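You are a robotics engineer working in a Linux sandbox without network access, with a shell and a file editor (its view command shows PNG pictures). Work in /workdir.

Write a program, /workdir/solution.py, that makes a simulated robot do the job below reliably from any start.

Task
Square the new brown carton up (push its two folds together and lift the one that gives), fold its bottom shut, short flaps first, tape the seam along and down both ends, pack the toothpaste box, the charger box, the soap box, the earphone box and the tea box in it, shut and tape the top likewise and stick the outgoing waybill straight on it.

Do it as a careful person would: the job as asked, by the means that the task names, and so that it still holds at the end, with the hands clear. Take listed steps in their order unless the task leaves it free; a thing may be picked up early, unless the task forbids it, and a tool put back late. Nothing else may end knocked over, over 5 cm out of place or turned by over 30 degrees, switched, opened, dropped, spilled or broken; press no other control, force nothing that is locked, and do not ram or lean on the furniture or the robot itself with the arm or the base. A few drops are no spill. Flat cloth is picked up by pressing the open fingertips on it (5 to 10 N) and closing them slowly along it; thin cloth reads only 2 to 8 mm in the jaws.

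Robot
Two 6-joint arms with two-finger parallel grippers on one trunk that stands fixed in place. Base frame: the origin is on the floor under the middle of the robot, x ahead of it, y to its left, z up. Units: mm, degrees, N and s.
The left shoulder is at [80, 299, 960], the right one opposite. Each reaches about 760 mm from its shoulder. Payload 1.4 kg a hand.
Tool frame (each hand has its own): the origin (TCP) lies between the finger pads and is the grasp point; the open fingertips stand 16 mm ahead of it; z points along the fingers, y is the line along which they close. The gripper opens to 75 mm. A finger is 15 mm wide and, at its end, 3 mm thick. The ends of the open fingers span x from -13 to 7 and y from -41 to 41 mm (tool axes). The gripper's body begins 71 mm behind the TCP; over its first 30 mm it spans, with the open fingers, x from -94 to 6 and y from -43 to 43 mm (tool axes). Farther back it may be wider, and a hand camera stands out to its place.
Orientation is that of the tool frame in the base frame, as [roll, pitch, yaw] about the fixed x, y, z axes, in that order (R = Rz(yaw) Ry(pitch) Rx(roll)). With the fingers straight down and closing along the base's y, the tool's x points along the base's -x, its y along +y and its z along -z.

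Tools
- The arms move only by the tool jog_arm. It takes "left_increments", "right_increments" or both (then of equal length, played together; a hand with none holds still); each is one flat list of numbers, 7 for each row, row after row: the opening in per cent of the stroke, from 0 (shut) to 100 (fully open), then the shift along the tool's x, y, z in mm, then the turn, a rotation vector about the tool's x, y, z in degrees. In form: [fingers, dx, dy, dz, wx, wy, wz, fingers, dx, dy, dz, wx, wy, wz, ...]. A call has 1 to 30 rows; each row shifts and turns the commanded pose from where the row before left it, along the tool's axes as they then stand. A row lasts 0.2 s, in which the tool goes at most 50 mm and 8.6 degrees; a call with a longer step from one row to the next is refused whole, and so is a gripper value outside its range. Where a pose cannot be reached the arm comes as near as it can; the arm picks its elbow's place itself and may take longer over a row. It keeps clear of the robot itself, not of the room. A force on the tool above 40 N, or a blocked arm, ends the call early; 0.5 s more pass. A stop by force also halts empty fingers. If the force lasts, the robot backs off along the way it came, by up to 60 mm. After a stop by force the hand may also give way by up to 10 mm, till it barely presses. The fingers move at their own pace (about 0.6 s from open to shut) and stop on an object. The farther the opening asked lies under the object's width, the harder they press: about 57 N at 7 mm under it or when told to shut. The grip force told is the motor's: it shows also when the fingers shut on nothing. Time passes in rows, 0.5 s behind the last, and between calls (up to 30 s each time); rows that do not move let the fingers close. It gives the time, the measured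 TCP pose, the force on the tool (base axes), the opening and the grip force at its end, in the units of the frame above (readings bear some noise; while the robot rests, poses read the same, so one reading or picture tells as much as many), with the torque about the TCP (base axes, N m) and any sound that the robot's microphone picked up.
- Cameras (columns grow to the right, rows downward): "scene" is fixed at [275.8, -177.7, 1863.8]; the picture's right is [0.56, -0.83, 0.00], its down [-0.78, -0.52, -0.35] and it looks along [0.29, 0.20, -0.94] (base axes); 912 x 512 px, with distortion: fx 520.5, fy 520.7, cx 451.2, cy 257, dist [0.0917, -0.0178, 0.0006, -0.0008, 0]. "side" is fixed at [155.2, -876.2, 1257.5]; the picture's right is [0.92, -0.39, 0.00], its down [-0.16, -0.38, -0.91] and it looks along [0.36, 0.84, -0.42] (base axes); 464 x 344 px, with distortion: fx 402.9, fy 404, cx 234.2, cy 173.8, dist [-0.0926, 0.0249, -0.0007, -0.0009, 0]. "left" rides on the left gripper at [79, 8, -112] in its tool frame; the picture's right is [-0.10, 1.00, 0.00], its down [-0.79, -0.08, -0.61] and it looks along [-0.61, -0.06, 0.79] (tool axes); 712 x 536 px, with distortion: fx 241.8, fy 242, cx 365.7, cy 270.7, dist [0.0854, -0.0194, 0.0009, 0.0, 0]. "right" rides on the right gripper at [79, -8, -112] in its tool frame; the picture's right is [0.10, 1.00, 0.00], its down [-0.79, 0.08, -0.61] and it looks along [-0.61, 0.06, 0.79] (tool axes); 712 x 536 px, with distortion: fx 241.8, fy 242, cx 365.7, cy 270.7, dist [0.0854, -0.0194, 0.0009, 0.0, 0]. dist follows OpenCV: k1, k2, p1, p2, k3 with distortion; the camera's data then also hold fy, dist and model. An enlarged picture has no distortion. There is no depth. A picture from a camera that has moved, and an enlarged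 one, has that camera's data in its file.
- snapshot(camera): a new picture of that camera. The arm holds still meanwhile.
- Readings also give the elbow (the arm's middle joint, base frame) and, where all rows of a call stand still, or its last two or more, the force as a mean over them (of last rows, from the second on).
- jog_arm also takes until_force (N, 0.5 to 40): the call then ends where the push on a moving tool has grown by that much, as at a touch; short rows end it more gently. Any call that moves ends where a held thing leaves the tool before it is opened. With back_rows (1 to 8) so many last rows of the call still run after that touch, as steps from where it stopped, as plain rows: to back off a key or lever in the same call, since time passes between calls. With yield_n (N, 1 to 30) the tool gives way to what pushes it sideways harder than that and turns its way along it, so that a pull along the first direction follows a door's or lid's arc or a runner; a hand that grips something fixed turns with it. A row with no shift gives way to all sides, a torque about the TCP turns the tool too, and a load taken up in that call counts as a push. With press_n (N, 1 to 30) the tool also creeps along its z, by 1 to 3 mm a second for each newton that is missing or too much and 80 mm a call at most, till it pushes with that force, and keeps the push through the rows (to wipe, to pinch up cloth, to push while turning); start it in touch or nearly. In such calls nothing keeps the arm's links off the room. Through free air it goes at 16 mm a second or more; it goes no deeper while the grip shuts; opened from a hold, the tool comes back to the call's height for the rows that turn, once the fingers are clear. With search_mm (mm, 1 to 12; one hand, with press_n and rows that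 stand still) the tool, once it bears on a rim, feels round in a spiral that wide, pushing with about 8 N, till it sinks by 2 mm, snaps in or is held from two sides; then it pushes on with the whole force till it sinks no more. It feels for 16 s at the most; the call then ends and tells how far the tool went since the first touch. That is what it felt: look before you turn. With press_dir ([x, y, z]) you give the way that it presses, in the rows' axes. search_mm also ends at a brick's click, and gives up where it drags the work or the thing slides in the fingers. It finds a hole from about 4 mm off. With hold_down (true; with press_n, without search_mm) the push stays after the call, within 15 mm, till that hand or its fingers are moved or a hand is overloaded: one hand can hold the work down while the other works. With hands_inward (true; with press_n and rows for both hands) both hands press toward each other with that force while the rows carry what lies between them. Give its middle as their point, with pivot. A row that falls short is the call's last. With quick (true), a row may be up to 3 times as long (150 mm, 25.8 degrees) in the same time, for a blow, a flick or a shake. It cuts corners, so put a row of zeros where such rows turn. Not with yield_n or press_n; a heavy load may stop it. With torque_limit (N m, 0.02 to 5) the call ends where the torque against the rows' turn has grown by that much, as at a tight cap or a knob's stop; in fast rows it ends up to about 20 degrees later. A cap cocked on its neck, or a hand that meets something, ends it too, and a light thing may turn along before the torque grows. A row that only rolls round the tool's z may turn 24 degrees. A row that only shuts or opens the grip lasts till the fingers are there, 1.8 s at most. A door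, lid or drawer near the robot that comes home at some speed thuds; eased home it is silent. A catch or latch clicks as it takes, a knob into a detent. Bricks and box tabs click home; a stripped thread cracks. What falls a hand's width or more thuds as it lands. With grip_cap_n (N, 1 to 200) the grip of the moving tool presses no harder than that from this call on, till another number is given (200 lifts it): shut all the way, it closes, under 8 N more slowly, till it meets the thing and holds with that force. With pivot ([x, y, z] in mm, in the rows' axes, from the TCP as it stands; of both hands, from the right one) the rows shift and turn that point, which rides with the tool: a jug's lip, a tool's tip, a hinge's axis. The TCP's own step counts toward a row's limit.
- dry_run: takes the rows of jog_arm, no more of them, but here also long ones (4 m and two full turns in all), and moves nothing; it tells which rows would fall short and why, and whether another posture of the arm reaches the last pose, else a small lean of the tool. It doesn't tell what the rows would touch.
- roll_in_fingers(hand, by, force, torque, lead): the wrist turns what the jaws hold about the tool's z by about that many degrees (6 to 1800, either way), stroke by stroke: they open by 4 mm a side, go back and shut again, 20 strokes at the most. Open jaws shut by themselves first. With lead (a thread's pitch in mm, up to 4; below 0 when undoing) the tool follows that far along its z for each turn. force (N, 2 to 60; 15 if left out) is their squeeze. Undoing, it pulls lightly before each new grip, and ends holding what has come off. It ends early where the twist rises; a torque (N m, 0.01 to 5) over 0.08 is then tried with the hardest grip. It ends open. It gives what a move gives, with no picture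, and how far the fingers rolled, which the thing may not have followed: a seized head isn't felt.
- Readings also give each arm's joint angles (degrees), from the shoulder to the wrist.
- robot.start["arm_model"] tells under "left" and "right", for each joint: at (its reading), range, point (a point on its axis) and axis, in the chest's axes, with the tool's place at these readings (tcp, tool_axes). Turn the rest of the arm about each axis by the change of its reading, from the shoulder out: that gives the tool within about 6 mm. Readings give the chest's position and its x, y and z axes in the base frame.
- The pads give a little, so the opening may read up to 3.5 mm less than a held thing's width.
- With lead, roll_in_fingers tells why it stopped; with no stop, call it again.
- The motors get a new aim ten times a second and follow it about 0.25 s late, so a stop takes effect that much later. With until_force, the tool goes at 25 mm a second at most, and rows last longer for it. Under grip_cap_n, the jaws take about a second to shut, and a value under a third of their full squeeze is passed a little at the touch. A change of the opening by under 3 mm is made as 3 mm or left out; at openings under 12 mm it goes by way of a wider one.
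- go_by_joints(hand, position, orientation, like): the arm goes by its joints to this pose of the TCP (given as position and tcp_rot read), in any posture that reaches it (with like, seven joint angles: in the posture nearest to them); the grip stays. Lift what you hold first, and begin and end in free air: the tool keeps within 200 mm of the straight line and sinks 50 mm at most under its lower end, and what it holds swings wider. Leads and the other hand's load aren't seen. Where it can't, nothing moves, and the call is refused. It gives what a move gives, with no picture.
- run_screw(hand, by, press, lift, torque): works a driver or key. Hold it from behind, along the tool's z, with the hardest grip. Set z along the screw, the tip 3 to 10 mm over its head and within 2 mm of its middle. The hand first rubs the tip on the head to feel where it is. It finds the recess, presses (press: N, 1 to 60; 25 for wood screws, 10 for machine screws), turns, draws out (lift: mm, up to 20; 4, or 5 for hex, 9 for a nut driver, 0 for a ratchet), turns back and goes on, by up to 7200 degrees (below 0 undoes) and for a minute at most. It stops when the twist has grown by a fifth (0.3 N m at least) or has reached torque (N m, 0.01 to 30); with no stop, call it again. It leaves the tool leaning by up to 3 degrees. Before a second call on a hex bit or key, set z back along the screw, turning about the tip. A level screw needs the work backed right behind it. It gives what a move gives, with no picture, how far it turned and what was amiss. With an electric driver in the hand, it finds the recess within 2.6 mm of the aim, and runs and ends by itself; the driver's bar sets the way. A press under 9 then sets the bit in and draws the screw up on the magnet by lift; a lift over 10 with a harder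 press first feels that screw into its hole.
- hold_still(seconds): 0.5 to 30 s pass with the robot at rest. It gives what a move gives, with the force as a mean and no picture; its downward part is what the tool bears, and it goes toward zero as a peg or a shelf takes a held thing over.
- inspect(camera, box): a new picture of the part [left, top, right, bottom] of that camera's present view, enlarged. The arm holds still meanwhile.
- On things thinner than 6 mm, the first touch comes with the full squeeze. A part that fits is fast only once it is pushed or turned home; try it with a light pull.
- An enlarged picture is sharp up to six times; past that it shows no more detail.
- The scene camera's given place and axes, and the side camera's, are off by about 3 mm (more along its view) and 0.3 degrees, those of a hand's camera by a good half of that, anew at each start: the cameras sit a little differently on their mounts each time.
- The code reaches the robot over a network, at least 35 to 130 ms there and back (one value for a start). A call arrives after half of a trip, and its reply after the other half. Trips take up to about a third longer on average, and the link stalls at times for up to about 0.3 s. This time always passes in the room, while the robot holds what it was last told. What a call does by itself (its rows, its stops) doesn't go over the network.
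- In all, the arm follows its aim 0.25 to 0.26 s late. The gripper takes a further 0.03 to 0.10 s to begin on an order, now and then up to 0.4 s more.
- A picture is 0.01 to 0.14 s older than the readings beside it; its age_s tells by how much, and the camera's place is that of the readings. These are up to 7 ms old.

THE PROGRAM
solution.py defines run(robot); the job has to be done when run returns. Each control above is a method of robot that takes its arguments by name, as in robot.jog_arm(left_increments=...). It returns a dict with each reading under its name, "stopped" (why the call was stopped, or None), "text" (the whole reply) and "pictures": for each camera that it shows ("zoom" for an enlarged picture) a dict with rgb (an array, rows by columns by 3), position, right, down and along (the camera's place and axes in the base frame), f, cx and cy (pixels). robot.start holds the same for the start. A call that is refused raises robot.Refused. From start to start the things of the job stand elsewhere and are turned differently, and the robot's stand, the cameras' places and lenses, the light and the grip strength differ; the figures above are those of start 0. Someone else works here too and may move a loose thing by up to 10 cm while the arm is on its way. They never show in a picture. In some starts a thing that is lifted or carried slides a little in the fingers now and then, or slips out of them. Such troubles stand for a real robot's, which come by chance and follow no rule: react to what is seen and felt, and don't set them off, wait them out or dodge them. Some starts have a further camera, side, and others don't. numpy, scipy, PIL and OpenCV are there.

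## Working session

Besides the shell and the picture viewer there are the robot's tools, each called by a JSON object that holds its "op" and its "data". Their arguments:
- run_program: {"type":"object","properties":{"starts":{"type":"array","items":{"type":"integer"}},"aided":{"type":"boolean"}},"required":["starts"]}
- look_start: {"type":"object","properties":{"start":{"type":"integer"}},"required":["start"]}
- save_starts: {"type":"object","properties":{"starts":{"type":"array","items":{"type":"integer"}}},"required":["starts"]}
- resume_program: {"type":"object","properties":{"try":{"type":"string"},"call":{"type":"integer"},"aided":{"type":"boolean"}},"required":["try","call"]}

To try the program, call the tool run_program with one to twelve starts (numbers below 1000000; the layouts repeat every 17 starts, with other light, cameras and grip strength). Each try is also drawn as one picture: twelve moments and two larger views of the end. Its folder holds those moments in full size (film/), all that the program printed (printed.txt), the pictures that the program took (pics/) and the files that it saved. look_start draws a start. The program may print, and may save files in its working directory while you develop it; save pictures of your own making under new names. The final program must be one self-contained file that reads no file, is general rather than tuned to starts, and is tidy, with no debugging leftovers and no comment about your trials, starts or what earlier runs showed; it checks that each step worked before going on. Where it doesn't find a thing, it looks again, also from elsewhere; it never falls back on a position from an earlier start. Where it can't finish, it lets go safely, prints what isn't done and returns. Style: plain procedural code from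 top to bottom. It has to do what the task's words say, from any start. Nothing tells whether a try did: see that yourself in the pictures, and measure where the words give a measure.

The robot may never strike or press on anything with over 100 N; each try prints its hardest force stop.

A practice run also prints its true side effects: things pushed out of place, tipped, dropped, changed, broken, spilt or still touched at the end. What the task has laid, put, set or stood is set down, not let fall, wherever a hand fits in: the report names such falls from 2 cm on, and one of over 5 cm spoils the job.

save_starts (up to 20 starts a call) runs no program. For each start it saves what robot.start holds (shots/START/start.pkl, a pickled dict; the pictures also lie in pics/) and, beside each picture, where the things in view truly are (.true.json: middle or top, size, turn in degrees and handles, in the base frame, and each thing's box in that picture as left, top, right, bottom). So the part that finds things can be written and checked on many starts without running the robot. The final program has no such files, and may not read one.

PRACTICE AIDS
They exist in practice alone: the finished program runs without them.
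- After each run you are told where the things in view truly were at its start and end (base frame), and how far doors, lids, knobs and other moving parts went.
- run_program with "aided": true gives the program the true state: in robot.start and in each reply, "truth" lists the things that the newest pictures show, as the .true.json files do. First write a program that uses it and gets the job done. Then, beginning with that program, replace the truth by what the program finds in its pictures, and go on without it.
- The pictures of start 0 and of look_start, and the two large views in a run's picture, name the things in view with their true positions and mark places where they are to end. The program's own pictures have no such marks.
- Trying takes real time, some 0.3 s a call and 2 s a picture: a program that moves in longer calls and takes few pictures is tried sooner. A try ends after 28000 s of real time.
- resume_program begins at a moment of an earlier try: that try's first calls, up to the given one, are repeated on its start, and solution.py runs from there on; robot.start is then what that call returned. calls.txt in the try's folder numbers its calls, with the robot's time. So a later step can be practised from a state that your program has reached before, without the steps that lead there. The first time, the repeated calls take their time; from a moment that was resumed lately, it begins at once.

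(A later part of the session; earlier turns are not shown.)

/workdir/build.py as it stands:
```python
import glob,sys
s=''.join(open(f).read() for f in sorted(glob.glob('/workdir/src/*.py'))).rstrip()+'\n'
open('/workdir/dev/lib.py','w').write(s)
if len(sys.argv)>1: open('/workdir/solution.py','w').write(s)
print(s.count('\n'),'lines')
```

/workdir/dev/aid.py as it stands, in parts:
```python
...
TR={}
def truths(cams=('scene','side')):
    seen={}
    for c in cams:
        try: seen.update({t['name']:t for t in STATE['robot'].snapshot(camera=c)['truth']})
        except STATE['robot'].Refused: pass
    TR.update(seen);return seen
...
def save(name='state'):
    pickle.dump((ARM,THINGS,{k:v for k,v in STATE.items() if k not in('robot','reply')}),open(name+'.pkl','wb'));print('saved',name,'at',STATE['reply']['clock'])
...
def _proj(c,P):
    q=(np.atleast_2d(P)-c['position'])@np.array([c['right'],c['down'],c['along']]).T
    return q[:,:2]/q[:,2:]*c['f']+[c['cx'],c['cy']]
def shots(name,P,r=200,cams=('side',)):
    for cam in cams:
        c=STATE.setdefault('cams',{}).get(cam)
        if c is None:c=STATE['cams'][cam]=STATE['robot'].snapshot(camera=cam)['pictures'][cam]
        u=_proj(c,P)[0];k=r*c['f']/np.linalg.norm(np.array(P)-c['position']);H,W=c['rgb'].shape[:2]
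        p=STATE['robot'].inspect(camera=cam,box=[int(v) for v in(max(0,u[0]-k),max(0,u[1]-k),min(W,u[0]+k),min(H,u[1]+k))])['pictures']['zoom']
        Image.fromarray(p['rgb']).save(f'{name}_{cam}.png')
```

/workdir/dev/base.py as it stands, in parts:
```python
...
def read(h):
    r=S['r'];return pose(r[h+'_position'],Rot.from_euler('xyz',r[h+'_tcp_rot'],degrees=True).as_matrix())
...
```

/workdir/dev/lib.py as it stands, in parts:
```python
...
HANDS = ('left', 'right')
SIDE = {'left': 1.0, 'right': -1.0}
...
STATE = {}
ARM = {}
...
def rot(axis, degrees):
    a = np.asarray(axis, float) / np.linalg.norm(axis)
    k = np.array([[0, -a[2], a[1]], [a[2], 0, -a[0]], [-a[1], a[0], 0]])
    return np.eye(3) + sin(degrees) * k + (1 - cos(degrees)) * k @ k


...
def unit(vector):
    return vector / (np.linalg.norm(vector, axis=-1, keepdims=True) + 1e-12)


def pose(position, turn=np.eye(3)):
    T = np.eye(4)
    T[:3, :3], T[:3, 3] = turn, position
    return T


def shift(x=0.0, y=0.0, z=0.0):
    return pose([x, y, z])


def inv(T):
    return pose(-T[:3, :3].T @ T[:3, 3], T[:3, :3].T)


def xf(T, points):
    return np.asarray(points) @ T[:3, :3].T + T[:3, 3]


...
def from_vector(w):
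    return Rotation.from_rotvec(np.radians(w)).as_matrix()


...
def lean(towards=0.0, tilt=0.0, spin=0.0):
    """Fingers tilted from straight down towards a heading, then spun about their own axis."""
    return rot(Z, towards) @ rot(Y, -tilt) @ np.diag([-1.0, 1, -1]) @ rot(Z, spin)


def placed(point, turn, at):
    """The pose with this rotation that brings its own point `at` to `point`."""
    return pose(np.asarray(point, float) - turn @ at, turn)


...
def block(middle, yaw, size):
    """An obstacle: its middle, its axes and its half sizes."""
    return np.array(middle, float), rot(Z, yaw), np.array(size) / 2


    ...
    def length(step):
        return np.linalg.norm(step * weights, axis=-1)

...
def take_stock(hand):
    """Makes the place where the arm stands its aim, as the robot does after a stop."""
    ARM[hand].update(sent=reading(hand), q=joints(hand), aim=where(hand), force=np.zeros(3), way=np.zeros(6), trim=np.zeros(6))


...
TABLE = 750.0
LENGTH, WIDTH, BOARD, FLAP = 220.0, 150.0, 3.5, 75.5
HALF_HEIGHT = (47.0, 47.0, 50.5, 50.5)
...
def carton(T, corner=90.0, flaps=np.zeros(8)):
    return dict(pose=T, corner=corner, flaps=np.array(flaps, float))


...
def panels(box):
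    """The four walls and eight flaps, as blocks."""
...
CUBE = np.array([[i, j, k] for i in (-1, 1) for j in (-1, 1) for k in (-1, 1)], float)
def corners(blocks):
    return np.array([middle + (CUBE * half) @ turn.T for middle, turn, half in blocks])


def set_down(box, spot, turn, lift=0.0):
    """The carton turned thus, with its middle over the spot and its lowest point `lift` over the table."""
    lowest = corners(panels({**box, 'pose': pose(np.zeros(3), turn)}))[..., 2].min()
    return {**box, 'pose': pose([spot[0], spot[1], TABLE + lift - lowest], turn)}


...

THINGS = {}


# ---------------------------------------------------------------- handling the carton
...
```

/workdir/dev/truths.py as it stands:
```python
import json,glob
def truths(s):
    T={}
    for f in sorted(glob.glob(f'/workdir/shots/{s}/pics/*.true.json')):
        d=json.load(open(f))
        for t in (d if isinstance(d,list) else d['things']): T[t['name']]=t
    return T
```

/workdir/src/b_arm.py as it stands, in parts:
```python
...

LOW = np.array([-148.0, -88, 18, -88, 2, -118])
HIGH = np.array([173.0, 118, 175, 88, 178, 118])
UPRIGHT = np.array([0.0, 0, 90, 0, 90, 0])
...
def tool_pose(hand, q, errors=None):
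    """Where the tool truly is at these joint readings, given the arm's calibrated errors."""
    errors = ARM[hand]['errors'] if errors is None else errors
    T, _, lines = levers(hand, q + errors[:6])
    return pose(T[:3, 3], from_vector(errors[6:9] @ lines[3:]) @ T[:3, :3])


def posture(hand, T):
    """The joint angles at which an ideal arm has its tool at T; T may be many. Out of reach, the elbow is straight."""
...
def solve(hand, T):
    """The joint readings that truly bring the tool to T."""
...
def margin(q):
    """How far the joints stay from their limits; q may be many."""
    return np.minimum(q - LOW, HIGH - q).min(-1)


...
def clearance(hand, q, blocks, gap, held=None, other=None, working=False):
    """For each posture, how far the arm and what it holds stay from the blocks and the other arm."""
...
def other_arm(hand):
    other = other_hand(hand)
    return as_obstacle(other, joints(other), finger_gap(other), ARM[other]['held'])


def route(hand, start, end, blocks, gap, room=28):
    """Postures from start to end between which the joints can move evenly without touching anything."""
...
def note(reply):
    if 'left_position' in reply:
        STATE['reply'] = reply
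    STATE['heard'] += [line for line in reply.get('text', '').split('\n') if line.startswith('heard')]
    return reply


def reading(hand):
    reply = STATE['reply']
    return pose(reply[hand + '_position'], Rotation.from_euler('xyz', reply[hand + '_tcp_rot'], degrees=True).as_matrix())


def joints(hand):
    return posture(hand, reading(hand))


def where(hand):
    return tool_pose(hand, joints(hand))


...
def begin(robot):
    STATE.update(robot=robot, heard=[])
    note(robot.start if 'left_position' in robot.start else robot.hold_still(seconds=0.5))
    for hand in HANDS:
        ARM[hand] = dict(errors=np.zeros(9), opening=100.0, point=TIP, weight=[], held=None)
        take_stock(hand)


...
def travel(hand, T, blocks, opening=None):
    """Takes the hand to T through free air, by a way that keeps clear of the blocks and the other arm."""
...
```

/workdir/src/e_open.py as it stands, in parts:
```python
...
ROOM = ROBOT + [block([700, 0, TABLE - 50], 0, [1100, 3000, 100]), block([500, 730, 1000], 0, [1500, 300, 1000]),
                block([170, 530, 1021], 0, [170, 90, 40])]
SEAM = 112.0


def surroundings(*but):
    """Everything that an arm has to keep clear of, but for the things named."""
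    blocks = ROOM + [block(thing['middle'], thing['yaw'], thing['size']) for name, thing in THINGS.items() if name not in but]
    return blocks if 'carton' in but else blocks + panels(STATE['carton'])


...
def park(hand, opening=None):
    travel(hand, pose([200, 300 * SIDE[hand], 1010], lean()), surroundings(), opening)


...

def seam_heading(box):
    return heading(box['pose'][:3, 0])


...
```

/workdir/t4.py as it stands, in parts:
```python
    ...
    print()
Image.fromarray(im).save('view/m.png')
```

```bash
cd /workdir; sed -i 's/LOW = np.array(\[-148.0, -88, 18,/LOW = np.array([-148.0, -88, 28,/; s/HIGH = np.array(\[173.0, 118, 175,/HIGH = np.array([173.0, 118, 170,/' src/b_arm.py
python3 - <<'E'
s=open('/workdir/src/e_open.py').read()
i=s.index('ROBOT = ');j=s.index('def seam_heading')
common=s[i:j].replace('SEAM = 112.0\n','')
open('/workdir/src/c_room.py','w').write('\n\n# ---------------------------------------------------------------- the room\n\nTHINGS = {}\n'+common.rstrip()+'\n')
open('/workdir/src/g_open.py','w').write(s[:i]+'SEAM = 112.0\n\n\n'+s[j:])
import os;os.remove('/workdir/src/e_open.py')
E
cat > src/d_see.py <<'E'


# ---------------------------------------------------------------- pictures

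CAMERA_AT = np.array([79.0, 0, -112])
SIGHT = unit(np.array([-0.08, 0, 1]))


def take_view(camera, picture):
    place = pose(picture['position'], np.array([picture['right'], picture['down'], picture['along']]).T)
    lens = np.array([[picture['f'], 0, picture['cx']], [0, picture.get('fy', picture['f']), picture['cy']], [0, 0, 1]])
    view = dict(camera=camera, rgb=picture['rgb'], lens=lens, dist=np.array(picture.get('dist', np.zeros(5)), float), place=place)
    if camera in HANDS:
        view.update(q=joints(camera), place=inv(reading(camera)) @ place)
    return view


def look(camera, point=None, radius=200):
    """A new picture; enlarged about a point, if one is given."""
    robot, whole = STATE['robot'], STATE['whole'].get(camera)
    if point is not None and whole is not None:
        whole = {**whole, 'q': joints(camera)} if camera in HANDS else whole
        size = np.array(whole['rgb'].shape[1::-1])
        half = radius * whole['lens'][0, 0] / np.linalg.norm(view_pose(whole)[:3, 3] - point) * size / size[1]
        middle = np.clip(project(whole, point)[0], half, size - half)
        if (half < size / 2).all():
            box = np.r_[middle - half, middle + half].astype(int).tolist()
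            return take_view(camera, note(robot.inspect(camera=camera, box=box))['pictures']['zoom'])
    STATE['whole'][camera] = take_view(camera, note(robot.snapshot(camera=camera))['pictures'][camera])
    return STATE['whole'][camera]


def view_pose(view):
    if view['camera'] in HANDS:
        return tool_pose(view['camera'], view['q']) @ view['place']
    error = STATE['scene error']
    return pose(view['place'][:3, 3] + error[:3], from_vector(error[3:]) @ view['place'][:3, :3])


def project(view, points):
    """The pixels at which points are seen; far outside the picture for those that lie beside or behind the camera."""
    x, y, z = xf(inv(view_pose(view)), np.reshape(points, (-1, 3))).T
    ahead = z > 0.5 * np.hypot(x, y)
    x, y = x / np.where(ahead, z, 1e9), y / np.where(ahead, z, 1e9)
    r, (k1, k2, p1, p2, _) = x * x + y * y, view['dist']
    grow = 1 + k1 * r + k2 * r * r
    flat = np.c_[x * grow + 2 * p1 * x * y + p2 * (r + 2 * x * x), y * grow + 2 * p2 * x * y + p1 * (r + 2 * y * y), np.ones(len(x))]
    return np.where(ahead[:, None], flat @ view['lens'][:2].T, -1e4)


def sight_lines(view, pixels):
    """The directions, in the camera's axes, in which these pixels look."""
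    if len(pixels) == 0:
        return np.zeros((0, 3))
    flat = cv2.undistortPoints(np.array(pixels, float).reshape(-1, 1, 2), view['lens'], view['dist'])[:, 0]
    return unit(np.c_[flat, np.ones(len(flat))])


def on_plane(view, pixels, height):
    T = view_pose(view)
    rays = sight_lines(view, pixels) @ T[:3, :3].T
    return T[:3, 3] + rays * (height - T[2, 3]) / np.minimum(rays[:, 2:], -1e-3)


def sample(view, image, points, outside=0):
    """What an image that goes with this view shows at points in space, laid out in rows and columns."""
    pixels = project(view, points).reshape(points.shape[:2] + (2,)).astype('f4')
    return cv2.remap(image.astype('f4'), pixels, None, cv2.INTER_LINEAR, borderValue=(outside,) * 3)


def grid(frame, xs, ys):
    return xf(frame, np.stack(np.meshgrid(xs, ys, [0.0], indexing='ij'), -1)[:, :, 0])


def tint(view):
    """For each pixel, how much redder, bluer and brighter it is than the table, as logarithms."""
    if 'tint' not in view:
        red, green, blue = np.log(cv2.GaussianBlur(view['rgb'].astype('f4'), (0, 0), 0.8) + 4).transpose(2, 0, 1)
        colour = np.dstack([red - green, blue - green, green])
        if view['camera'] not in STATE['table colour']:
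            seen = sample(view, colour, grid(shift(z=TABLE), np.arange(330, 620, 6), np.arange(-500, 500, 6))).reshape(-1, 3)
            STATE['table colour'][view['camera']] = np.median(seen[(seen[:, 0] < -0.08) & (seen[:, 2] > 3.9)], 0)
        view['tint'] = (colour - STATE['table colour'][view['camera']]).transpose(2, 0, 1)
    return view['tint']


def is_table(view):
    red, blue, light = tint(view)
    return (np.abs(red) < 0.1) & (np.abs(blue) < 0.13) & (light > -1.1)


def is_brown(view):
    red, blue, light = tint(view)
    return (red > 0.38) & (red < 0.85) & (blue < -0.15) & (light > -1.6)


def grow(mask, by):
    """Widens a mask by so many pixels, or narrows it."""
    disc = cv2.getStructuringElement(cv2.MORPH_ELLIPSE, (2 * abs(by) + 1,) * 2)
    return (cv2.dilate if by > 0 else cv2.erode)(mask.astype('u1'), disc) > 0


def patches(mask, least):
    """The connected parts of a mask that have at least so many pixels, the largest first."""
    _, labels, stats, _ = cv2.connectedComponentsWithStats(mask.astype('u1'), connectivity=4)
    return [labels == k for k in 1 + np.argsort(-stats[1:, 4]) if stats[k, 4] >= least]


def outline(view, inside, thing, most=160):
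    """Sight lines along the border of `inside`, where it runs between the thing and the bare table."""
    border = grow(inside, 1) & ~grow(inside, -1) & grow(grow(is_table(view), -1), 4) & grow(thing, 3)
    pixels = np.argwhere(border)[:, ::-1]
    return view, sight_lines(view, np.random.default_rng(0).permutation(pixels)[:most])


def ray_gaps(outlines, blocks):
    """By how much each sight line misses the blocks; below zero, how deep it runs through them."""
    places = [view_pose(view) for view, _ in outlines]
    origins = np.concatenate([np.tile(T[:3, 3], (len(lines), 1)) for T, (_, lines) in zip(places, outlines)])
    rays = np.concatenate([lines @ T[:3, :3].T for T, (_, lines) in zip(places, outlines)])
    middles, turns, halves = map(np.array, zip(*blocks))
    along, one, two = rays @ turns, [1, 2, 0], [2, 0, 1]
    reach = halves[:, None, one] * np.abs(along[..., two]) + halves[:, None, two] * np.abs(along[..., one])
    gaps = np.abs(np.cross((origins - middles[:, None]) @ turns, along)) - reach
    return (gaps / np.sqrt(np.maximum(1 - along ** 2, 1e-6))).max(2).min(0)


def fit(gaps, guess, leeway, scales=(12, 4, 1.5)):
    """The values near the guess that make the gaps small, outliers aside, and the gaps that remain."""
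    guess, leeway = np.array(guess, float), np.array(leeway, float)

    def errors(change, scale):
        miss = gaps(guess + change * leeway) / scale
        return np.r_[np.sign(miss) * np.sqrt(np.log1p(miss ** 2)) / 3, change]

    change = np.zeros(len(guess))
    for scale in scales:
        change = least_squares(errors, change, args=(scale,), ftol=1e-3, xtol=1e-3, max_nfev=15).x
    return guess + change * leeway, gaps(guess + change * leeway)


def viewpoints(hand, target, distance, blocks, steepest=45):
    """Hand poses, and their postures, that show the target from this distance."""
    turns = [lean(towards, tilt, towards - yaw) for towards in range(-180, 180, 30) for tilt in range(0, steepest + 1, 15)
             for yaw in range(-90, 91, 30) if tilt or not towards]
    poses = np.array([placed(target - distance * turn @ SIGHT, turn, CAMERA_AT) for turn in turns])
    poses = poses[margin(posture(hand, poses)) > 10]
    if len(poses):
        poses = poses[clearance(hand, posture(hand, poses), blocks, 75, ARM[hand]['held'], other_arm(hand)) > 30]
    return poses, posture(hand, poses)
E
cat > src/e_find.py <<'E'


# ---------------------------------------------------------------- finding the things

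def flat_carton(x, y, seam):
    return set_down(carton(np.eye(4), 2.0), (x, y), rot(Z, seam) @ rot(X, -90))


def spot_flat_carton(view):
    """Where the large brown sheet lies, roughly."""
    points = grid(shift(z=TABLE + 8), np.arange(100, 800, 4), np.arange(-450, 450, 4))
    brown = grow(grow(grow(sample(view, is_brown(view), points) > 0.5, 2), -10), 8)
    for patch in patches(brown, 3000):
        (x, y), (a, b), angle = cv2.minAreaRect(points[patch][:, :2].astype('f4'))
        if abs(max(a, b) - LENGTH - WIDTH) < 40 and abs(min(a, b) - 2 * (FLAP + HALF_HEIGHT[2])) < 40:
            return np.array([x, y, (angle + 90 * (b > a)) % 180])
    return None


def unknown_things(near):
    """What the arms keep clear of while they do not know what stands on the table."""
    return ROOM + [block([700, 0, TABLE], 0, [1100, 3000, 170]), block([near + 500, 0, TABLE], 0, [500, 3000, 560])]


def survey():
    for hand in HANDS:
        travel(hand, PARKED[hand], unknown_things(330), 100)
    views = [look('scene')]
    spot = spot_flat_carton(views[0])
    print('spot', spot)
    blocks = unknown_things(spot[0])
    middle = np.r_[spot[:2], TABLE]
    views.append(look('scene', middle, 240))
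    for hand in HANDS:
        poses, q = map(np.concatenate, zip(*[viewpoints(hand, middle, distance, blocks) for distance in (260, 380)]))
        chosen = [int(np.argmax(margin(q)))]
        for _ in range(4):
            chosen.append(int(np.argmax(np.linalg.norm((q[:, None] - q[chosen]) * [2, 1.5, 1.5, 1, 1, 0.6], axis=2).min(1))))
        for k in sorted(chosen, key=lambda k: q[k, 5]):
            travel(hand, poses[k], blocks)
            views.append(look(hand))
        poses, q = viewpoints(hand, middle + [30, 380 * SIDE[hand], 0], 360, blocks)
        travel(hand, poses[np.argmax(margin(q))], blocks)
        views.append(look(hand))
        travel(hand, PARKED[hand], blocks)
    return spot, views
E
python3 - <<'E'
import re
p='/workdir/src/c_room.py';s=open(p).read()
s=s.replace("THINGS = {}\n","THINGS = {}\nPARKED = {hand: pose([200, 300 * SIDE[hand], 1010], lean()) for hand in HANDS}\n").replace("pose([200, 300 * SIDE[hand], 1010], lean()), surroundings()","PARKED[hand], surroundings()")
open(p,'w').write(s)
p='/workdir/src/b_arm.py';s=open(p).read()
s=s.replace("STATE.update(robot=robot, heard=[])","STATE.update({'robot': robot, 'heard': [], 'whole': {}, 'table colour': {}, 'scene error': np.zeros(6)})")
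open(p,'w').write(s)
E
python3 build.py
cat > solution.py <<'E'
import sys; sys.path.insert(0,'/workdir/dev')
from aid import *
def run(robot):
    begin(robot);spot,views=survey();truths()
    for v in views:v.pop('tint',None)
    pickle.dump((spot,views,TR),open('survey.pkl','wb'))
E
python3 - <<'E'
import sys; sys.path.insert(0,'/workdir/dev')
from aid import *
class R:pass
for s in range(17):
    r=R();r.start=pickle.load(open(f'/workdir/shots/{s}/start.pkl','rb'));begin(r)
    v=take_view('scene',r.start['pictures']['scene']);red,blue,l=tint(v);m=is_brown(v)
    print(s,spot_flat_carton(v),STATE['table colour']['scene'].round(2)*100,np.median(tint(v)[:,m],1)*100,end=' | ')
    t=time.time();b=unknown_things(330)
    print([len(route(h,joints(h),solve(h,PARKED[h]),b,75)) for h in HANDS],[len(viewpoints(h,np.array([x,0,750.]),d,unknown_things(x))[0]) for h in HANDS for x in(300,520) for d in (260,380)] if s==0 else '',round(time.time()-t,1))
E
```

```text
827 lines
0 None [-15. -14. 497.] [ 64.8 -56.5 -17.6] | [2, 2] [0, 20, 7, 21, 41, 50, 11, 40] 0.1
1 None [-13. -20. 465.] [ 64.2 -45.2 -17.6] | [2, 2]  0.0
2 None [-13. -19. 495.] [ 66.4 -59.5 -31.1] | [2, 2]  0.0
3 [389.8 -57.4 108.4] [-10. -20. 476.] [ 56.1 -39.9  -0.6] | [2, 2]  0.0
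4 None [-10. -16. 511.] [ 63.7 -57.8 -27.8] | [2, 2]  0.0
5 None [-14. -13. 499.] [ 62.8 -48.8 -23.5] | [2, 2]  0.0
6 None [-12. -23. 503.] [ 63.9 -48.5 -28. ] | [2, 2]  0.0
7 None [-14. -11. 498.] [ 64.5 -51.4 -35.6] | [2, 2]  0.0
8 None [-12. -16. 515.] [ 58.5 -42.8 -21.8] | [2, 2]  0.0
9 None [-14. -16. 514.] [ 62.4 -58.9 -16.3] | [2, 2]  0.0
10 None [-16. -18. 492.] [ 65.1 -44.7 -12. ] | [2, 2]  0.0
11 None [-10. -16. 496.] [ 63.9 -48.8 -19.1] | [2, 2]  0.0
12 None [-13. -18. 485.] [ 65.5 -56.9 -17.2] | [2, 2]  0.0
13 None [-13. -17. 507.] [ 60.7 -46.1 -23.7] | [2, 2]  0.0
14 None [-14. -18. 488.] [ 64.6 -48.4 -20.7] | [2, 2]  0.0
15 None [-17. -18. 488.] [ 64.7 -47.2 -13.7] | [2, 2]  0.0
16 None [-10. -19. 494.] [ 62.2 -44.7  -8.7] | [2, 2]  0.0
```

```bash
cd /workdir; python3 - <<'E'
p='/workdir/src/e_find.py';s=open(p).read()
i=s.index('def spot_flat_carton');j=s.index('def unknown_things')
s=s[:i]+'''def carton_outline(view, box, leeway):
    """The outline of the brown patches that lie where the carton is expected."""
    expected = np.zeros(view['rgb'].shape[:2], 'u1')
    for middle, turn, half in panels(box):
        pixels = project(view, middle + (CUBE * (half + leeway)) @ turn.T)
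        if (pixels[:, 0] > -1e4).all():
            cv2.fillConvexPoly(expected, cv2.convexHull(pixels.astype('i4')), 1)
    return outline(view, tint(view)[0] > 0.3, is_brown(view) & (expected > 0))


def spot_flat_carton(view):
    """Where the large brown sheet lies, and the heading of its length."""
    points = grid(shift(z=TABLE + 8), np.arange(100, 800, 4), np.arange(-450, 450, 4))
    brown = grow(grow(grow(sample(view, is_brown(view), points) > 0.5, 2), -14), 12)
    for patch in patches(brown, 2500)[:1]:
        (x, y), (a, b), angle = cv2.minAreaRect(points[patch][:, :2].astype('f4'))
        spot = [x, y, (angle + 45) % 90 + 45]
        seen = [carton_outline(view, flat_carton(*spot), 50)]
        spot, gaps = fit(lambda p: ray_gaps(seen, panels(flat_carton(*p))), spot, [50, 50, 10], (25, 8, 3))
        if (np.abs(gaps) < 4).sum() > 70:
            return spot
    return None


'''+s[j:]
s=s.replace("[1100, 3000, 170]","[1100, 3000, 156]").replace("(260, 380)","(280, 330, 400)")
open(p,'w').write(s)
E
python3 build.py; python3 - <<'E'
import sys; sys.path.insert(0,'/workdir/dev')
from aid import *
from truths import truths
class R:pass
for s in range(17):
    r=R();r.start=pickle.load(open(f'/workdir/shots/{s}/start.pkl','rb'));begin(r)
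    v=take_view('scene',r.start['pictures']['scene']);t=time.time();p=spot_flat_carton(v);c=truths(s).get('new brown carton')
    print(s,p,c and (np.array(c['centre'][:2])-75*rot(Z,c['yaw']+180)[:2,0],c['yaw']+180),round(time.time()-t,1))
E
```

```text
840 lines
0 None (array([533.1,  29.5]), 112.0) 0.0
1 None None 0.0
2 None None 0.0
3 [387.2 -46.  108.7] (array([388.4, -47.9]), 109.0) 0.1
4 None (array([421.9,  16.9]), 103.0) 0.0
5 None (array([350., -15.]), 90.0) 0.0
6 None (array([428.9,  -8.7]), 107.0) 0.0
7 None (array([340.6,  43.7]), 82.0) 0.0
8 None (array([353. ,  53.1]), 80.0) 0.0
9 None (array([318.9,  36.9]), 103.0) 0.0
10 None (array([479.3,  43. ]), 91.0) 0.0
11 None (array([388.6,  -5.4]), 75.0) 0.0
12 None (array([400., -65.]), 90.0) 0.0
13 None (array([397.9,  48.9]), 103.0) 0.0
14 None (array([400.,  35.]), 90.0) 0.0
15 None (array([391.1, -18.4]), 97.0) 0.0
16 None (array([500.,  35.]), 90.0) 0.0
```

```bash
cd /workdir; python3 - <<'E'
import sys; sys.path.insert(0,'/workdir/dev')
from aid import *
class R:pass
o=[]
for s in (2,4,6):
    r=R();r.start=pickle.load(open(f'/workdir/shots/{s}/start.pkl','rb'));begin(r)
    v=take_view('scene',r.start['pictures']['scene'])
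    points = grid(shift(z=TABLE + 8), np.arange(100, 800, 4), np.arange(-450, 450, 4))
    m=sample(v,is_brown(v),points)>0.5;b=grow(grow(grow(m,2),-14),12);print(m.sum(),b.sum(),[p.sum() for p in patches(b,100)])
    o.append(np.hstack([sample(v,v['rgb'],points),np.dstack([m*255,b*255,sample(v,is_table(v),points)*255])]))
Image.fromarray(np.vstack(o).astype('u1')).save('view/m.png')
E
```

```text
307 0 []
444 0 []
437 0 []
```

View /workdir/view/m.png

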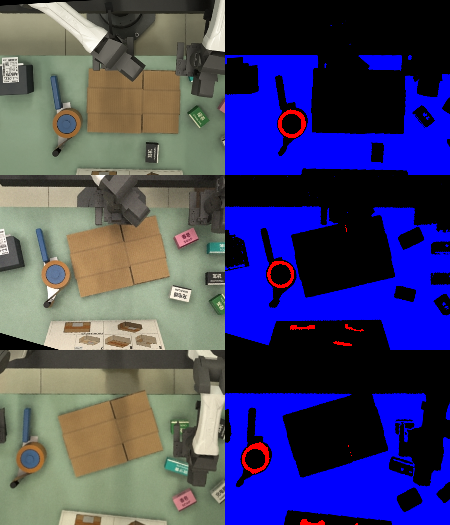

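```bash
cd /workdir; python3 - <<'E'
import sys; sys.path.insert(0,'/workdir/dev')
from aid import *
from truths import truths
class R:pass
D={}
for s in range(17):
    r=R();r.start=pickle.load(open(f'/workdir/shots/{s}/start.pkl','rb'));begin(r);t=truths(s)
    v=take_view('scene',r.start['pictures']['scene']);T=tint(v).transpose(1,2,0)
    for k,c in t.items():
        if k.endswith(' box') or k=='new brown carton':
            P=grid(pose(np.array(c['centre'])+[0,0,c['size'][2]/2],rot(Z,c['yaw'])),np.linspace(-.4,.4,9)*c['size'][0],np.linspace(-.4,.4,9)*c['size'][1])
            D.setdefault(k,[]).append(np.median(sample(v,T,P).reshape(-1,3),0))
    D.setdefault('floor',[]).append(np.median(sample(v,T,grid(shift(z=0),np.arange(200,260,10),np.arange(-300,300,20))).reshape(-1,3),0))
for k,v in D.items():print(k,' '.join('(%d %d %d)'%tuple(100*x) for x in v))
E
```

```text
new brown carton (35 -23 -25) (38 -21 0) (34 -23 -19) (34 -23 -29) (35 -22 -19) (35 -23 -26) (33 -24 -21) (34 -23 -36) (35 -22 -17) (35 -22 -24) (36 -22 -21) (33 -23 -19) (36 -22 -19) (36 -21 -20) (35 -23 -13)
toothpaste box (-43 6 -5) (-31 7 0) (15 8 -75) (16 13 62) (-52 6 -6) (-28 5 -30) (-10 8 2) (-23 7 -21) (13 6 -27) (-2 6 -48) (12 9 20) (15 6 -98) (-37 8 4) (-14 4 -33) (-19 7 -5) (-23 6 -7) (-58 6 -2)
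charger box (14 6 7) (15 8 -10) (14 7 0) (18 7 -20) (13 8 19) (15 12 49) (14 7 6) (14 8 27) (15 8 -76) (13 8 10) (15 8 6) (14 9 -76) (14 7 0) (13 6 -7) (15 9 19) (16 9 27) (15 8 -48)
soap box (57 22 -43) (58 25 -14) (56 24 -15) (60 25 -9) (57 25 -26) (55 21 -53) (54 24 -19) (52 21 -48) (54 23 -26) (49 18 -112) (55 24 -38) (55 24 -30) (55 25 -18) (53 23 -42) (15 11 45) (57 25 -18) (56 23 -17)
earphone box (13 5 -70) (14 8 -89) (13 9 -61) (16 9 -44) (12 8 -84) (13 10 -58) (14 8 -44) (13 9 -55) (13 7 -85) (14 2 -124) (13 8 -74) (13 10 -47) (14 9 -42) (12 9 -75) (14 9 -49) (16 10 -67) (14 8 -65)
tea box (-16 -21 -1) (-25 -31 -11) (-20 -25 -17) (-13 -19 15) (-27 -31 -28) (-15 -18 -35) (6 -4 -35) (-25 -27 -27) (-26 -27 -10) (-5 -13 -67) (-23 -25 -30) (-30 -31 -29) (-14 -19 -43) (-20 -21 -13) (-17 -24 -14) (-29 -31 -34) (-18 -23 -8)
floor (15 -3 -12) (15 0 -7) (15 6 -27) (18 -3 -8) (34 -22 -18) (34 -23 -26) (15 6 -69) (14 12 -71) (0 -1 -35) (14 11 -82) (15 -2 -4) (35 -22 -22) (35 -21 -25) (14 10 -72) (15 11 -79) (15 0 -8) (16 -2 -26)
```

```bash
cd /workdir; sed -i 's/(red > 0.38) & (red < 0.85) & (blue < -0.15) & (light > -1.6)/(red > 0.26) \& (red < 0.48) \& (blue < -0.12) \& (light > -1.6)/' src/d_see.py; sed -i 's/tint(view)\[0\] > 0.3,/tint(view)[0] > 0.17,/' src/e_find.py
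python3 build.py; python3 - <<'E'
import sys; sys.path.insert(0,'/workdir/dev')
from aid import *
from truths import truths
class R:pass
for s in range(17):
    r=R();r.start=pickle.load(open(f'/workdir/shots/{s}/start.pkl','rb'));begin(r)
    v=take_view('scene',r.start['pictures']['scene']);t=time.time();p=spot_flat_carton(v);c=truths(s).get('new brown carton')
    print(s,p if p is None or not c else p-np.r_[np.array(c['centre'][:2])-75*rot(Z,c['yaw']+180)[:2,0],c['yaw']+180],round(time.time()-t,1),end='; ')
E
```

```text
840 lines
0 [-1.5 -6.5 -0.5] 0.1; 1 [529.3  61.7  77.4] 0.2; 2 [503.4  82.5  88.4] 0.1; 3 [-1.9  2.8 -0.2] 0.1; 4 [ 1.7  3.1 -0. ] 0.1; 5 [-4.9 -2.1 -0. ] 0.1; 6 [ 3.1 -0.7 -0.3] 0.1; 7 [-0.6  2.8 -0.6] 0.1; 8 [-4.1  3.3 -0.6] 0.1; 9 None 0.0; 10 [-7.4 -4.7 -0.1] 0.1; 11 [-6.7  6.9  0.3] 0.1; 12 [-2.8 -9.   0.1] 0.1; 13 [11.4 -2.  -0.3] 0.1; 14 [ 4.   6.1 -0. ] 0.2; 15 [ 4.2 -0.7 -0.4] 0.2; 16 [-0.1  4.7  0.1] 0.1; 
```

{"op": "run_program", "data": {"starts": [0,9], "aided": true}}

```text
start 0: the program ran to its end; ended at 51 s after 32 calls; force stops 0; side effects: none; picture: runs/046_start0/film.png
truly, at the start (base frame, mm): new brown carton middle [505.0, 99.0, 752.0], turned -68.0 degrees; toothpaste box middle [484.0, 305.0, 767.0], turned -7.0 degrees; new brown carton inside top [463.0, 82.0, 828.0], turned -68.0 degrees; charger box middle [617.0, 342.0, 767.0], turned -9.0 degrees; soap box middle [493.0, 398.0, 765.0], turned 154.0 degrees; earphone box middle [725.0, 379.0, 764.0], turned 6.0 degrees; tea box middle [676.0, 196.0, 770.0], turned 105.0 degrees; outgoing waybill middle [545.0, -448.0, 825.0], turned -69.0 degrees; new brown carton front bottom flap middle [422.0, 66.0, 752.0], turned to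 0.0 degrees (shut 90.0, open 0.0); new brown carton left bottom flap middle [413.0, 100.0, 758.0], turned to 0.0 degrees (shut 90.0, open 0.0); new brown carton back bottom flap middle [478.0, -74.0, 761.0], turned to 0.0 degrees (shut 90.0, open 0.0); new brown carton left wall middle [492.0, 131.0, 758.0], turned to 2.0 degrees (shut 90.0, open 0.0); new brown carton right bottom flap middle [495.0, -105.0, 754.0], turned to -0.0 degrees (shut 90.0, open 0.0); door lever middle [189.0, 572.0, 1021.0], turned to -0.0 degrees (shut 0.0, open 40.0); new brown carton left top flap middle [571.0, 163.0, 758.0], turned to 0.0 degrees (shut 90.0, open 0.0); new brown carton back wall middle [560.0, -41.0, 761.0], turned to 178.0 degrees (shut 90.0, open 0.0)
truly, at the end (base frame, mm): new brown carton middle [505.0, 99.0, 752.0], turned -68.0 degrees; toothpaste box middle [484.0, 305.0, 767.0], turned -7.0 degrees; new brown carton inside top [463.0, 82.0, 828.0], turned -68.0 degrees; charger box middle [617.0, 342.0, 767.0], turned -9.0 degrees; soap box middle [493.0, 398.0, 765.0], turned 154.0 degrees; earphone box middle [725.0, 379.0, 764.0], turned 6.0 degrees; tea box middle [676.0, 196.0, 770.0], turned 105.0 degrees; outgoing waybill middle [545.0, -448.0, 825.0], turned -69.0 degrees; door lever middle [189.0, 572.0, 1021.0], turned to -0.0 degrees (shut 0.0, open 40.0); new brown carton left bottom flap middle [413.0, 100.0, 758.0], turned to 0.0 degrees (shut 90.0, open 0.0); door middle [-100.0, 572.0, 999.0], turned to 0.0 degrees (shut 0.0, open 100.0); new brown carton front bottom flap middle [422.0, 66.0, 752.0], turned to 0.0 degrees (shut 90.0, open 0.0); new brown carton left wall middle [492.0, 131.0, 758.0], turned to 2.0 degrees (shut 90.0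, open 0.0); new brown carton right bottom flap middle [495.0, -105.0, 754.0], turned to -0.0 degrees (shut 90.0, open 0.0); new brown carton back bottom flap middle [478.0, -74.0, 761.0], turned to 0.0 degrees (shut 90.0, open 0.0)
truly, parts that move: new brown carton front bottom flap turns from 90 (shut) to 0 (open) degrees: 0 at the start, 0 to 0 on the way, 0 at the end; new brown carton left bottom flap turns from 90 (shut) to 0 (open) degrees: 0 at the start, 0 to 0 on the way, 0 at the end; new brown carton back bottom flap turns from 90 (shut) to 0 (open) degrees: 0 at the start, 0 to 0 on the way, 0 at the end; new brown carton left wall turns from 90 (shut) to 0 (open) degrees: 2 at the start, 2 to 2 on the way, 2 at the end; new brown carton right bottom flap turns from 90 (shut) to 0 (open) degrees: -0 at the start, -0 to -0 on the way, -0 at the end; door lever turns from 0 (shut) to 40 (open) degrees: -0 at the start, -0 to -0 on the way, -0 at the end; new brown carton left top flap turns from 90 (shut) to 0 (open) degrees: 0 at the start, 0 to 0 on the way, 0 at the end; new brown carton back wall turns from 90 (shut) to 0 (open) degrees: 178 at the start, 178 to 178 on the way, 178 at the end
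spot [531.7  23.5 111.6]

start 9: the program ran to its end; ended at 54 s after 32 calls; force stops 0; side effects: none; picture: runs/046_start9/film.png
truly, at the start (base frame, mm): new brown carton middle [302.0, 110.0, 752.0], turned -77.0 degrees; toothpaste box middle [207.0, 385.0, 767.0], turned 70.0 degrees; new brown carton inside top [259.0, 100.0, 828.0], turned -77.0 degrees; charger box middle [523.0, 171.0, 767.0], turned -101.0 degrees; soap box middle [308.0, 459.0, 765.0], turned -104.0 degrees; earphone box middle [311.0, 332.0, 764.0], turned 179.0 degrees; tea box middle [420.0, 348.0, 770.0], turned 105.0 degrees; outgoing waybill middle [217.0, -445.0, 825.0], turned -86.0 degrees; new brown carton back bottom flap middle [249.0, -56.0, 761.0], turned to 0.0 degrees (shut 90.0, open 0.0); new brown carton back wall middle [335.0, -36.0, 761.0], turned to 178.0 degrees (shut 90.0, open 0.0); new brown carton right bottom flap middle [260.0, -89.0, 754.0], turned to -0.0 degrees (shut 90.0, open 0.0); new brown carton right wall middle [343.0, -71.0, 754.0], turned to 2.0 degrees (shut 90.0, open 0.0); new brown carton back top flap middle [422.0, -17.0, 761.0], turned to 0.0 degrees (shut 90.0, open 0.0); new brown carton front bottom flap middle [216.0, 90.0, 752.0], turned to 0.0 degrees (shut 90.0, open 0.0); new brown carton right top flap middle [426.0, -52.0, 754.0], turned to -0.0 degrees (shut 90.0, open 0.0); new brown carton left bottom flap middle [212.0, 126.0, 758.0], turned to 0.0 degrees (shut 90.0, open 0.0)
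truly, at the end (base frame, mm): new brown carton middle [302.0, 110.0, 752.0], turned -77.0 degrees; toothpaste box middle [207.0, 385.0, 767.0], turned 70.0 degrees; new brown carton inside top [259.0, 100.0, 828.0], turned -77.0 degrees; charger box middle [523.0, 171.0, 767.0], turned -101.0 degrees; soap box middle [308.0, 459.0, 765.0], turned -104.0 degrees; earphone box middle [311.0, 332.0, 764.0], turned 179.0 degrees; tea box middle [420.0, 348.0, 770.0], turned 105.0 degrees; outgoing waybill middle [217.0, -445.0, 825.0], turned -86.0 degrees; label feeder middle [253.0, -442.0, 787.0], turned -86.0 degrees; blue tape gun middle [340.0, -265.0, 779.0], turned 1.0 degrees; new brown carton left bottom flap middle [212.0, 126.0, 758.0], turned to 0.0 degrees (shut 90.0, open 0.0); new brown carton left wall middle [295.0, 144.0, 758.0], turned to 2.0 degrees (shut 90.0, open 0.0); new brown carton front bottom flap middle [216.0, 90.0, 752.0], turned to 0.0 degrees (shut 90.0, open 0.0); new brown carton left top flap middle [377.0, 163.0, 758.0], turned to 0.0 degrees (shut 90.0, open 0.0); new brown carton right bottom flap middle [260.0, -89.0, 754.0], turned to -0.0 degrees (shut 90.0, open 0.0); door lever middle [-11.0, 572.0, 1021.0], turned to -0.0 degrees (shut 0.0, open 40.0)
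truly, parts that move: new brown carton back bottom flap turns from 90 (shut) to 0 (open) degrees: 0 at the start, 0 to 0 on the way, 0 at the end; new brown carton back wall turns from 90 (shut) to 0 (open) degrees: 178 at the start, 178 to 178 on the way, 178 at the end; new brown carton right bottom flap turns from 90 (shut) to 0 (open) degrees: -0 at the start, -0 to -0 on the way, -0 at the end; new brown carton right wall turns from 90 (shut) to 0 (open) degrees: 2 at the start, 2 to 2 on the way, 2 at the end; new brown carton back top flap turns from 90 (shut) to 0 (open) degrees: 0 at the start, 0 to 0 on the way, 0 at the end; new brown carton front bottom flap turns from 90 (shut) to 0 (open) degrees: 0 at the start, 0 to 0 on the way, 0 at the end; new brown carton right top flap turns from 90 (shut) to 0 (open) degrees: -0 at the start, -0 to -0 on the way, -0 at the end; new brown carton left bottom flap turns from 90 (shut) to 0 (open) degrees: 0 at the start, 0 to 0 on the way, 0 at the end
spot [319.7  41.7 102.9]
```

```bash
cd /workdir; cat > dev/off.py <<'E'
import sys; sys.path.insert(0,'/workdir/dev')
from aid import *
class R:pass
def load(run):
    s=int(run.split('start')[1])%17
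    r=R();r.start=pickle.load(open(f'/workdir/shots/{s}/start.pkl','rb'));begin(r);THINGS.clear()
    return pickle.load(open(f'/workdir/runs/{run}/survey.pkl','rb'))
def sheet(ims,cols,w,name='view/m.png'):
    ims=[cv2.resize(np.asarray(i).astype('u1'),(w,int(w*ims[0].shape[0]/ims[0].shape[1])),interpolation=cv2.INTER_AREA) for i in ims];ims+=[ims[0]*0]*(-len(ims)%cols)
    Image.fromarray(np.vstack([np.hstack(ims[i:i+cols]) for i in range(0,len(ims),cols)])).save('/workdir/'+name)
def overlay(v,blocks=(),lines=None):
    im=np.ascontiguousarray(v['rgb']).copy()
    for C in corners(blocks) if len(blocks) else ():
        for a in range(8):
            for b in(1,2,4):
                if not a&b:
                    u=project(v,np.linspace(C[a],C[a+b],6))
                    if (np.abs(u)<3000).all():cv2.polylines(im,[(u*16).astype('i4')],False,(0,255,255),1,cv2.LINE_AA,4)
    if lines is not None:
        for u in project(v,xf(view_pose(v),lines*100)):cv2.circle(im,tuple(u.round().astype(int)),2,(255,0,0),-1)
    return im
E
python3 - <<'E'
import sys; sys.path.insert(0,'/workdir/dev')
from off import *
spot,views,tr=load('046_start9')
b=flat_carton(*spot)
sheet([overlay(v,panels(b),carton_outline(v,b,45)[1]) for v in views[2:]],4,356)
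for v in views[2:]:print(v['q'].round(),end='')
E
```

```text
[ 31.   2. 119.  32.  76.   4.][-16.  26.  98.  71.  47.   9.][ 69.  48.  62.  76. 120.  10.][-39. -20. 152.  56.  46.  48.][ 77. -14. 133.  49. 133. 102.][-19. -26. 125.  52.  96.  10.][ 29.  42.  70.  69.  45. -61.][ 63.  51.  46.  76. 103.   2.][ 43.  12. 109.  31.  82.  15.][ -9.  10. 128.  52.  46.  76.][ 81.   5. 114.  52. 134. 108.][-13. -32. 127.  56.  84. -11.]
```

View /workdir/view/m.png

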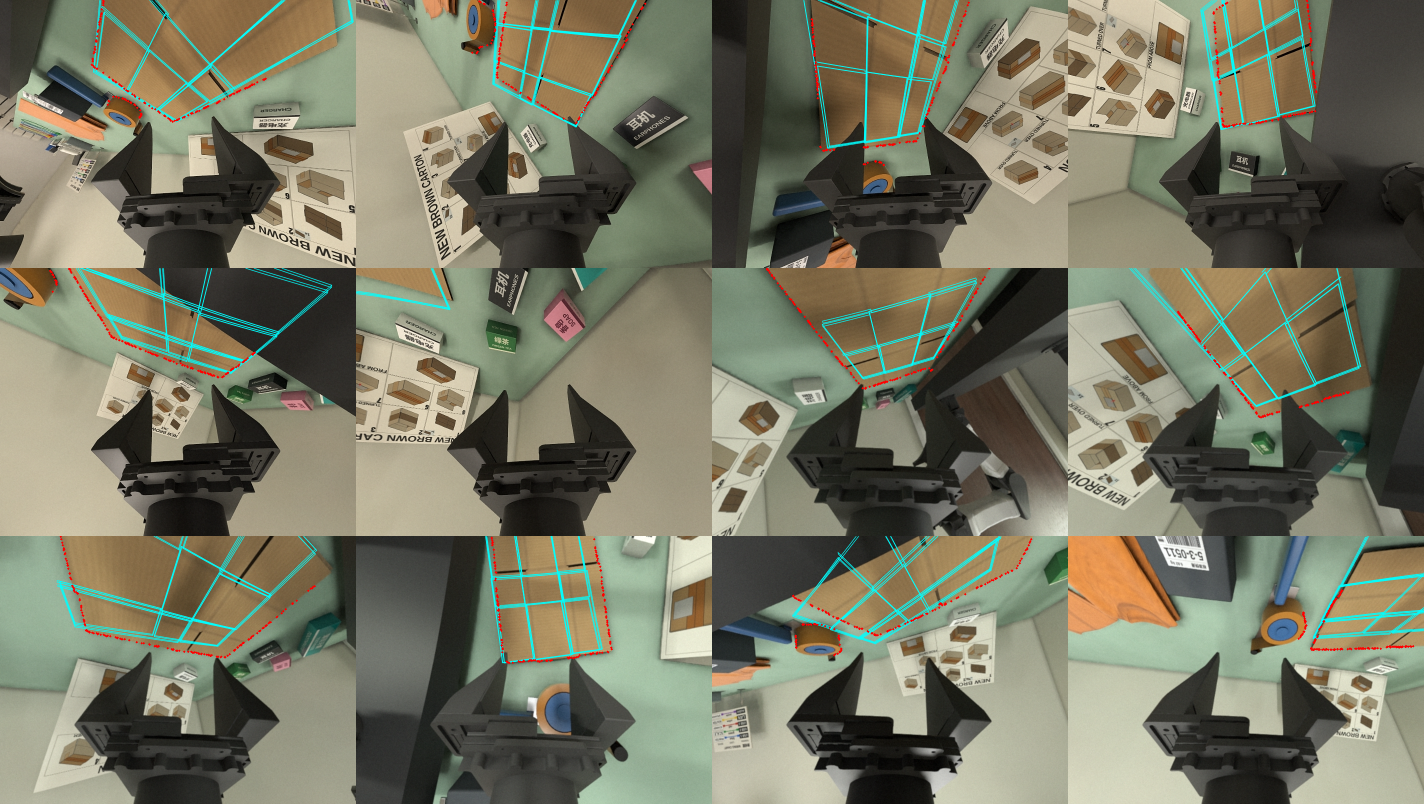

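```bash
cd /workdir; python3 - <<'E'
p='/workdir/src/d_see.py';s=open(p).read()
s=s.replace("[-0.08, 0, 1]","[-0.26, 0, 1]")
s=s.replace("poses = poses[margin(posture(hand, poses)) > 10]","poses = poses[(margin(posture(hand, poses)) > 10) & (poses[:, 0] @ np.r_[CAMERA_AT, 1] > min(target[0] - 90, 230))]")
open(p,'w').write(s)
p='/workdir/src/e_find.py';s=open(p).read()
s=s.replace('''def survey():''','''def calibrate(views, spot):
    """Finds the errors of the arms and of the scene camera with which all views agree on the flat carton."""
    def gaps(values):
        STATE['scene error'], ARM['left']['errors'], ARM['right']['errors'] = values[3:9], values[9:18], values[18:] + 0
        return ray_gaps(seen, panels(flat_carton(*values[:3]))[:12])

    start = np.r_[spot, np.zeros(24)]
    leeway = np.r_[30, 30, 5, [3] * 3, [0.3] * 3, ([0.8] * 6 + [3] * 3) * 2]
    seen = [carton_outline(view, flat_carton(*spot), 45) for view in views]
    values, left = fit(gaps, start, leeway, (25, 8, 3, 1.5))
    for hand in HANDS:
        take_stock(hand)
    return values[:3], left


def survey():''')
open(p,'w').write(s)
E
python3 build.py; python3 - <<'E'
import sys; sys.path.insert(0,'/workdir/dev')
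from off import *
np.set_printoptions(precision=2)
for run in('046_start0','046_start9'):
    spot,views,tr=load(run);c=tr['new brown carton'];true=np.r_[np.array(c['centre'][:2])-75*rot(Z,c['yaw']+180)[:2,0],c['yaw']+180]
    t=time.time();p,g=calibrate(views[1:],spot);print(run,time.time()-t,p-true,np.mean(np.abs(g)<2),np.median(np.abs(g)),STATE['scene error'],ARM['left']['errors'],ARM['right']['errors'],sep='\n  ')
    b=flat_carton(*p);print([round(float(np.median(np.abs(ray_gaps([carton_outline(v,b,10)],panels(b))))),1) for v in views if len(carton_outline(v,b,10)[1])],np.median(g))
    for k in range(2,14):
        p,g=calibrate(views[1:k]+views[k+1:],spot);b=flat_carton(*p);o=carton_outline(views[k],b,15)
        if len(o[1]):print(round(float(np.percentile(np.abs(ray_gaps([o],panels(b))),75)),1),end=' ')
    print()
E
```

```text
855 lines
046_start0
  2.9792404174804688
  [-10.41 -12.78  -1.42]
  0.7360576923076924
  1.0676939922404438
  [-1.64 -0.87 -0.87 -0.13  0.4  -0.39]
  [ 1.79 -0.15 -0.03 -0.59 -0.15 -0.72  1.65  2.56  0.5 ]
  [-0.81  0.43  0.48  4.03  0.41  0.13 -1.26  1.38 -2.56]
[1.1, 0.9, 1.4, 0.7, 0.7, 0.9, 1.4, 0.9, 1.5, 0.8, 1.4, 1.1, 0.7, 1.6] 0.0814414114413509
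5.2 4.2 1.6 2.9 3.5 7.4 4.2 2.2 7.8 4.2 2.2 10.9 
046_start9
  2.471510410308838
  [-9.77 -9.48 -2.48]
  0.7739583333333333
  1.0381796215255048
  [-2.35 -2.52 -0.16 -0.41  0.42 -0.46]
  [ 0.26  0.29  0.23  0.53 -2.29  0.17 -0.64 -0.16  2.09]
  [-1.43  0.94  1.04  2.18  1.65  0.61  1.56  0.84 -1.77]
[2.3, 1.4, 0.6, 1.0, 1.2, 0.7, 0.9, 1.1, 0.6, 0.8, 1.6, 1.3, 1.3] 0.2068510073015638
1.7 1.7 4.0 1.3 3.0 2.8 2.0 1.6 3.3 3.9 6.4 
```

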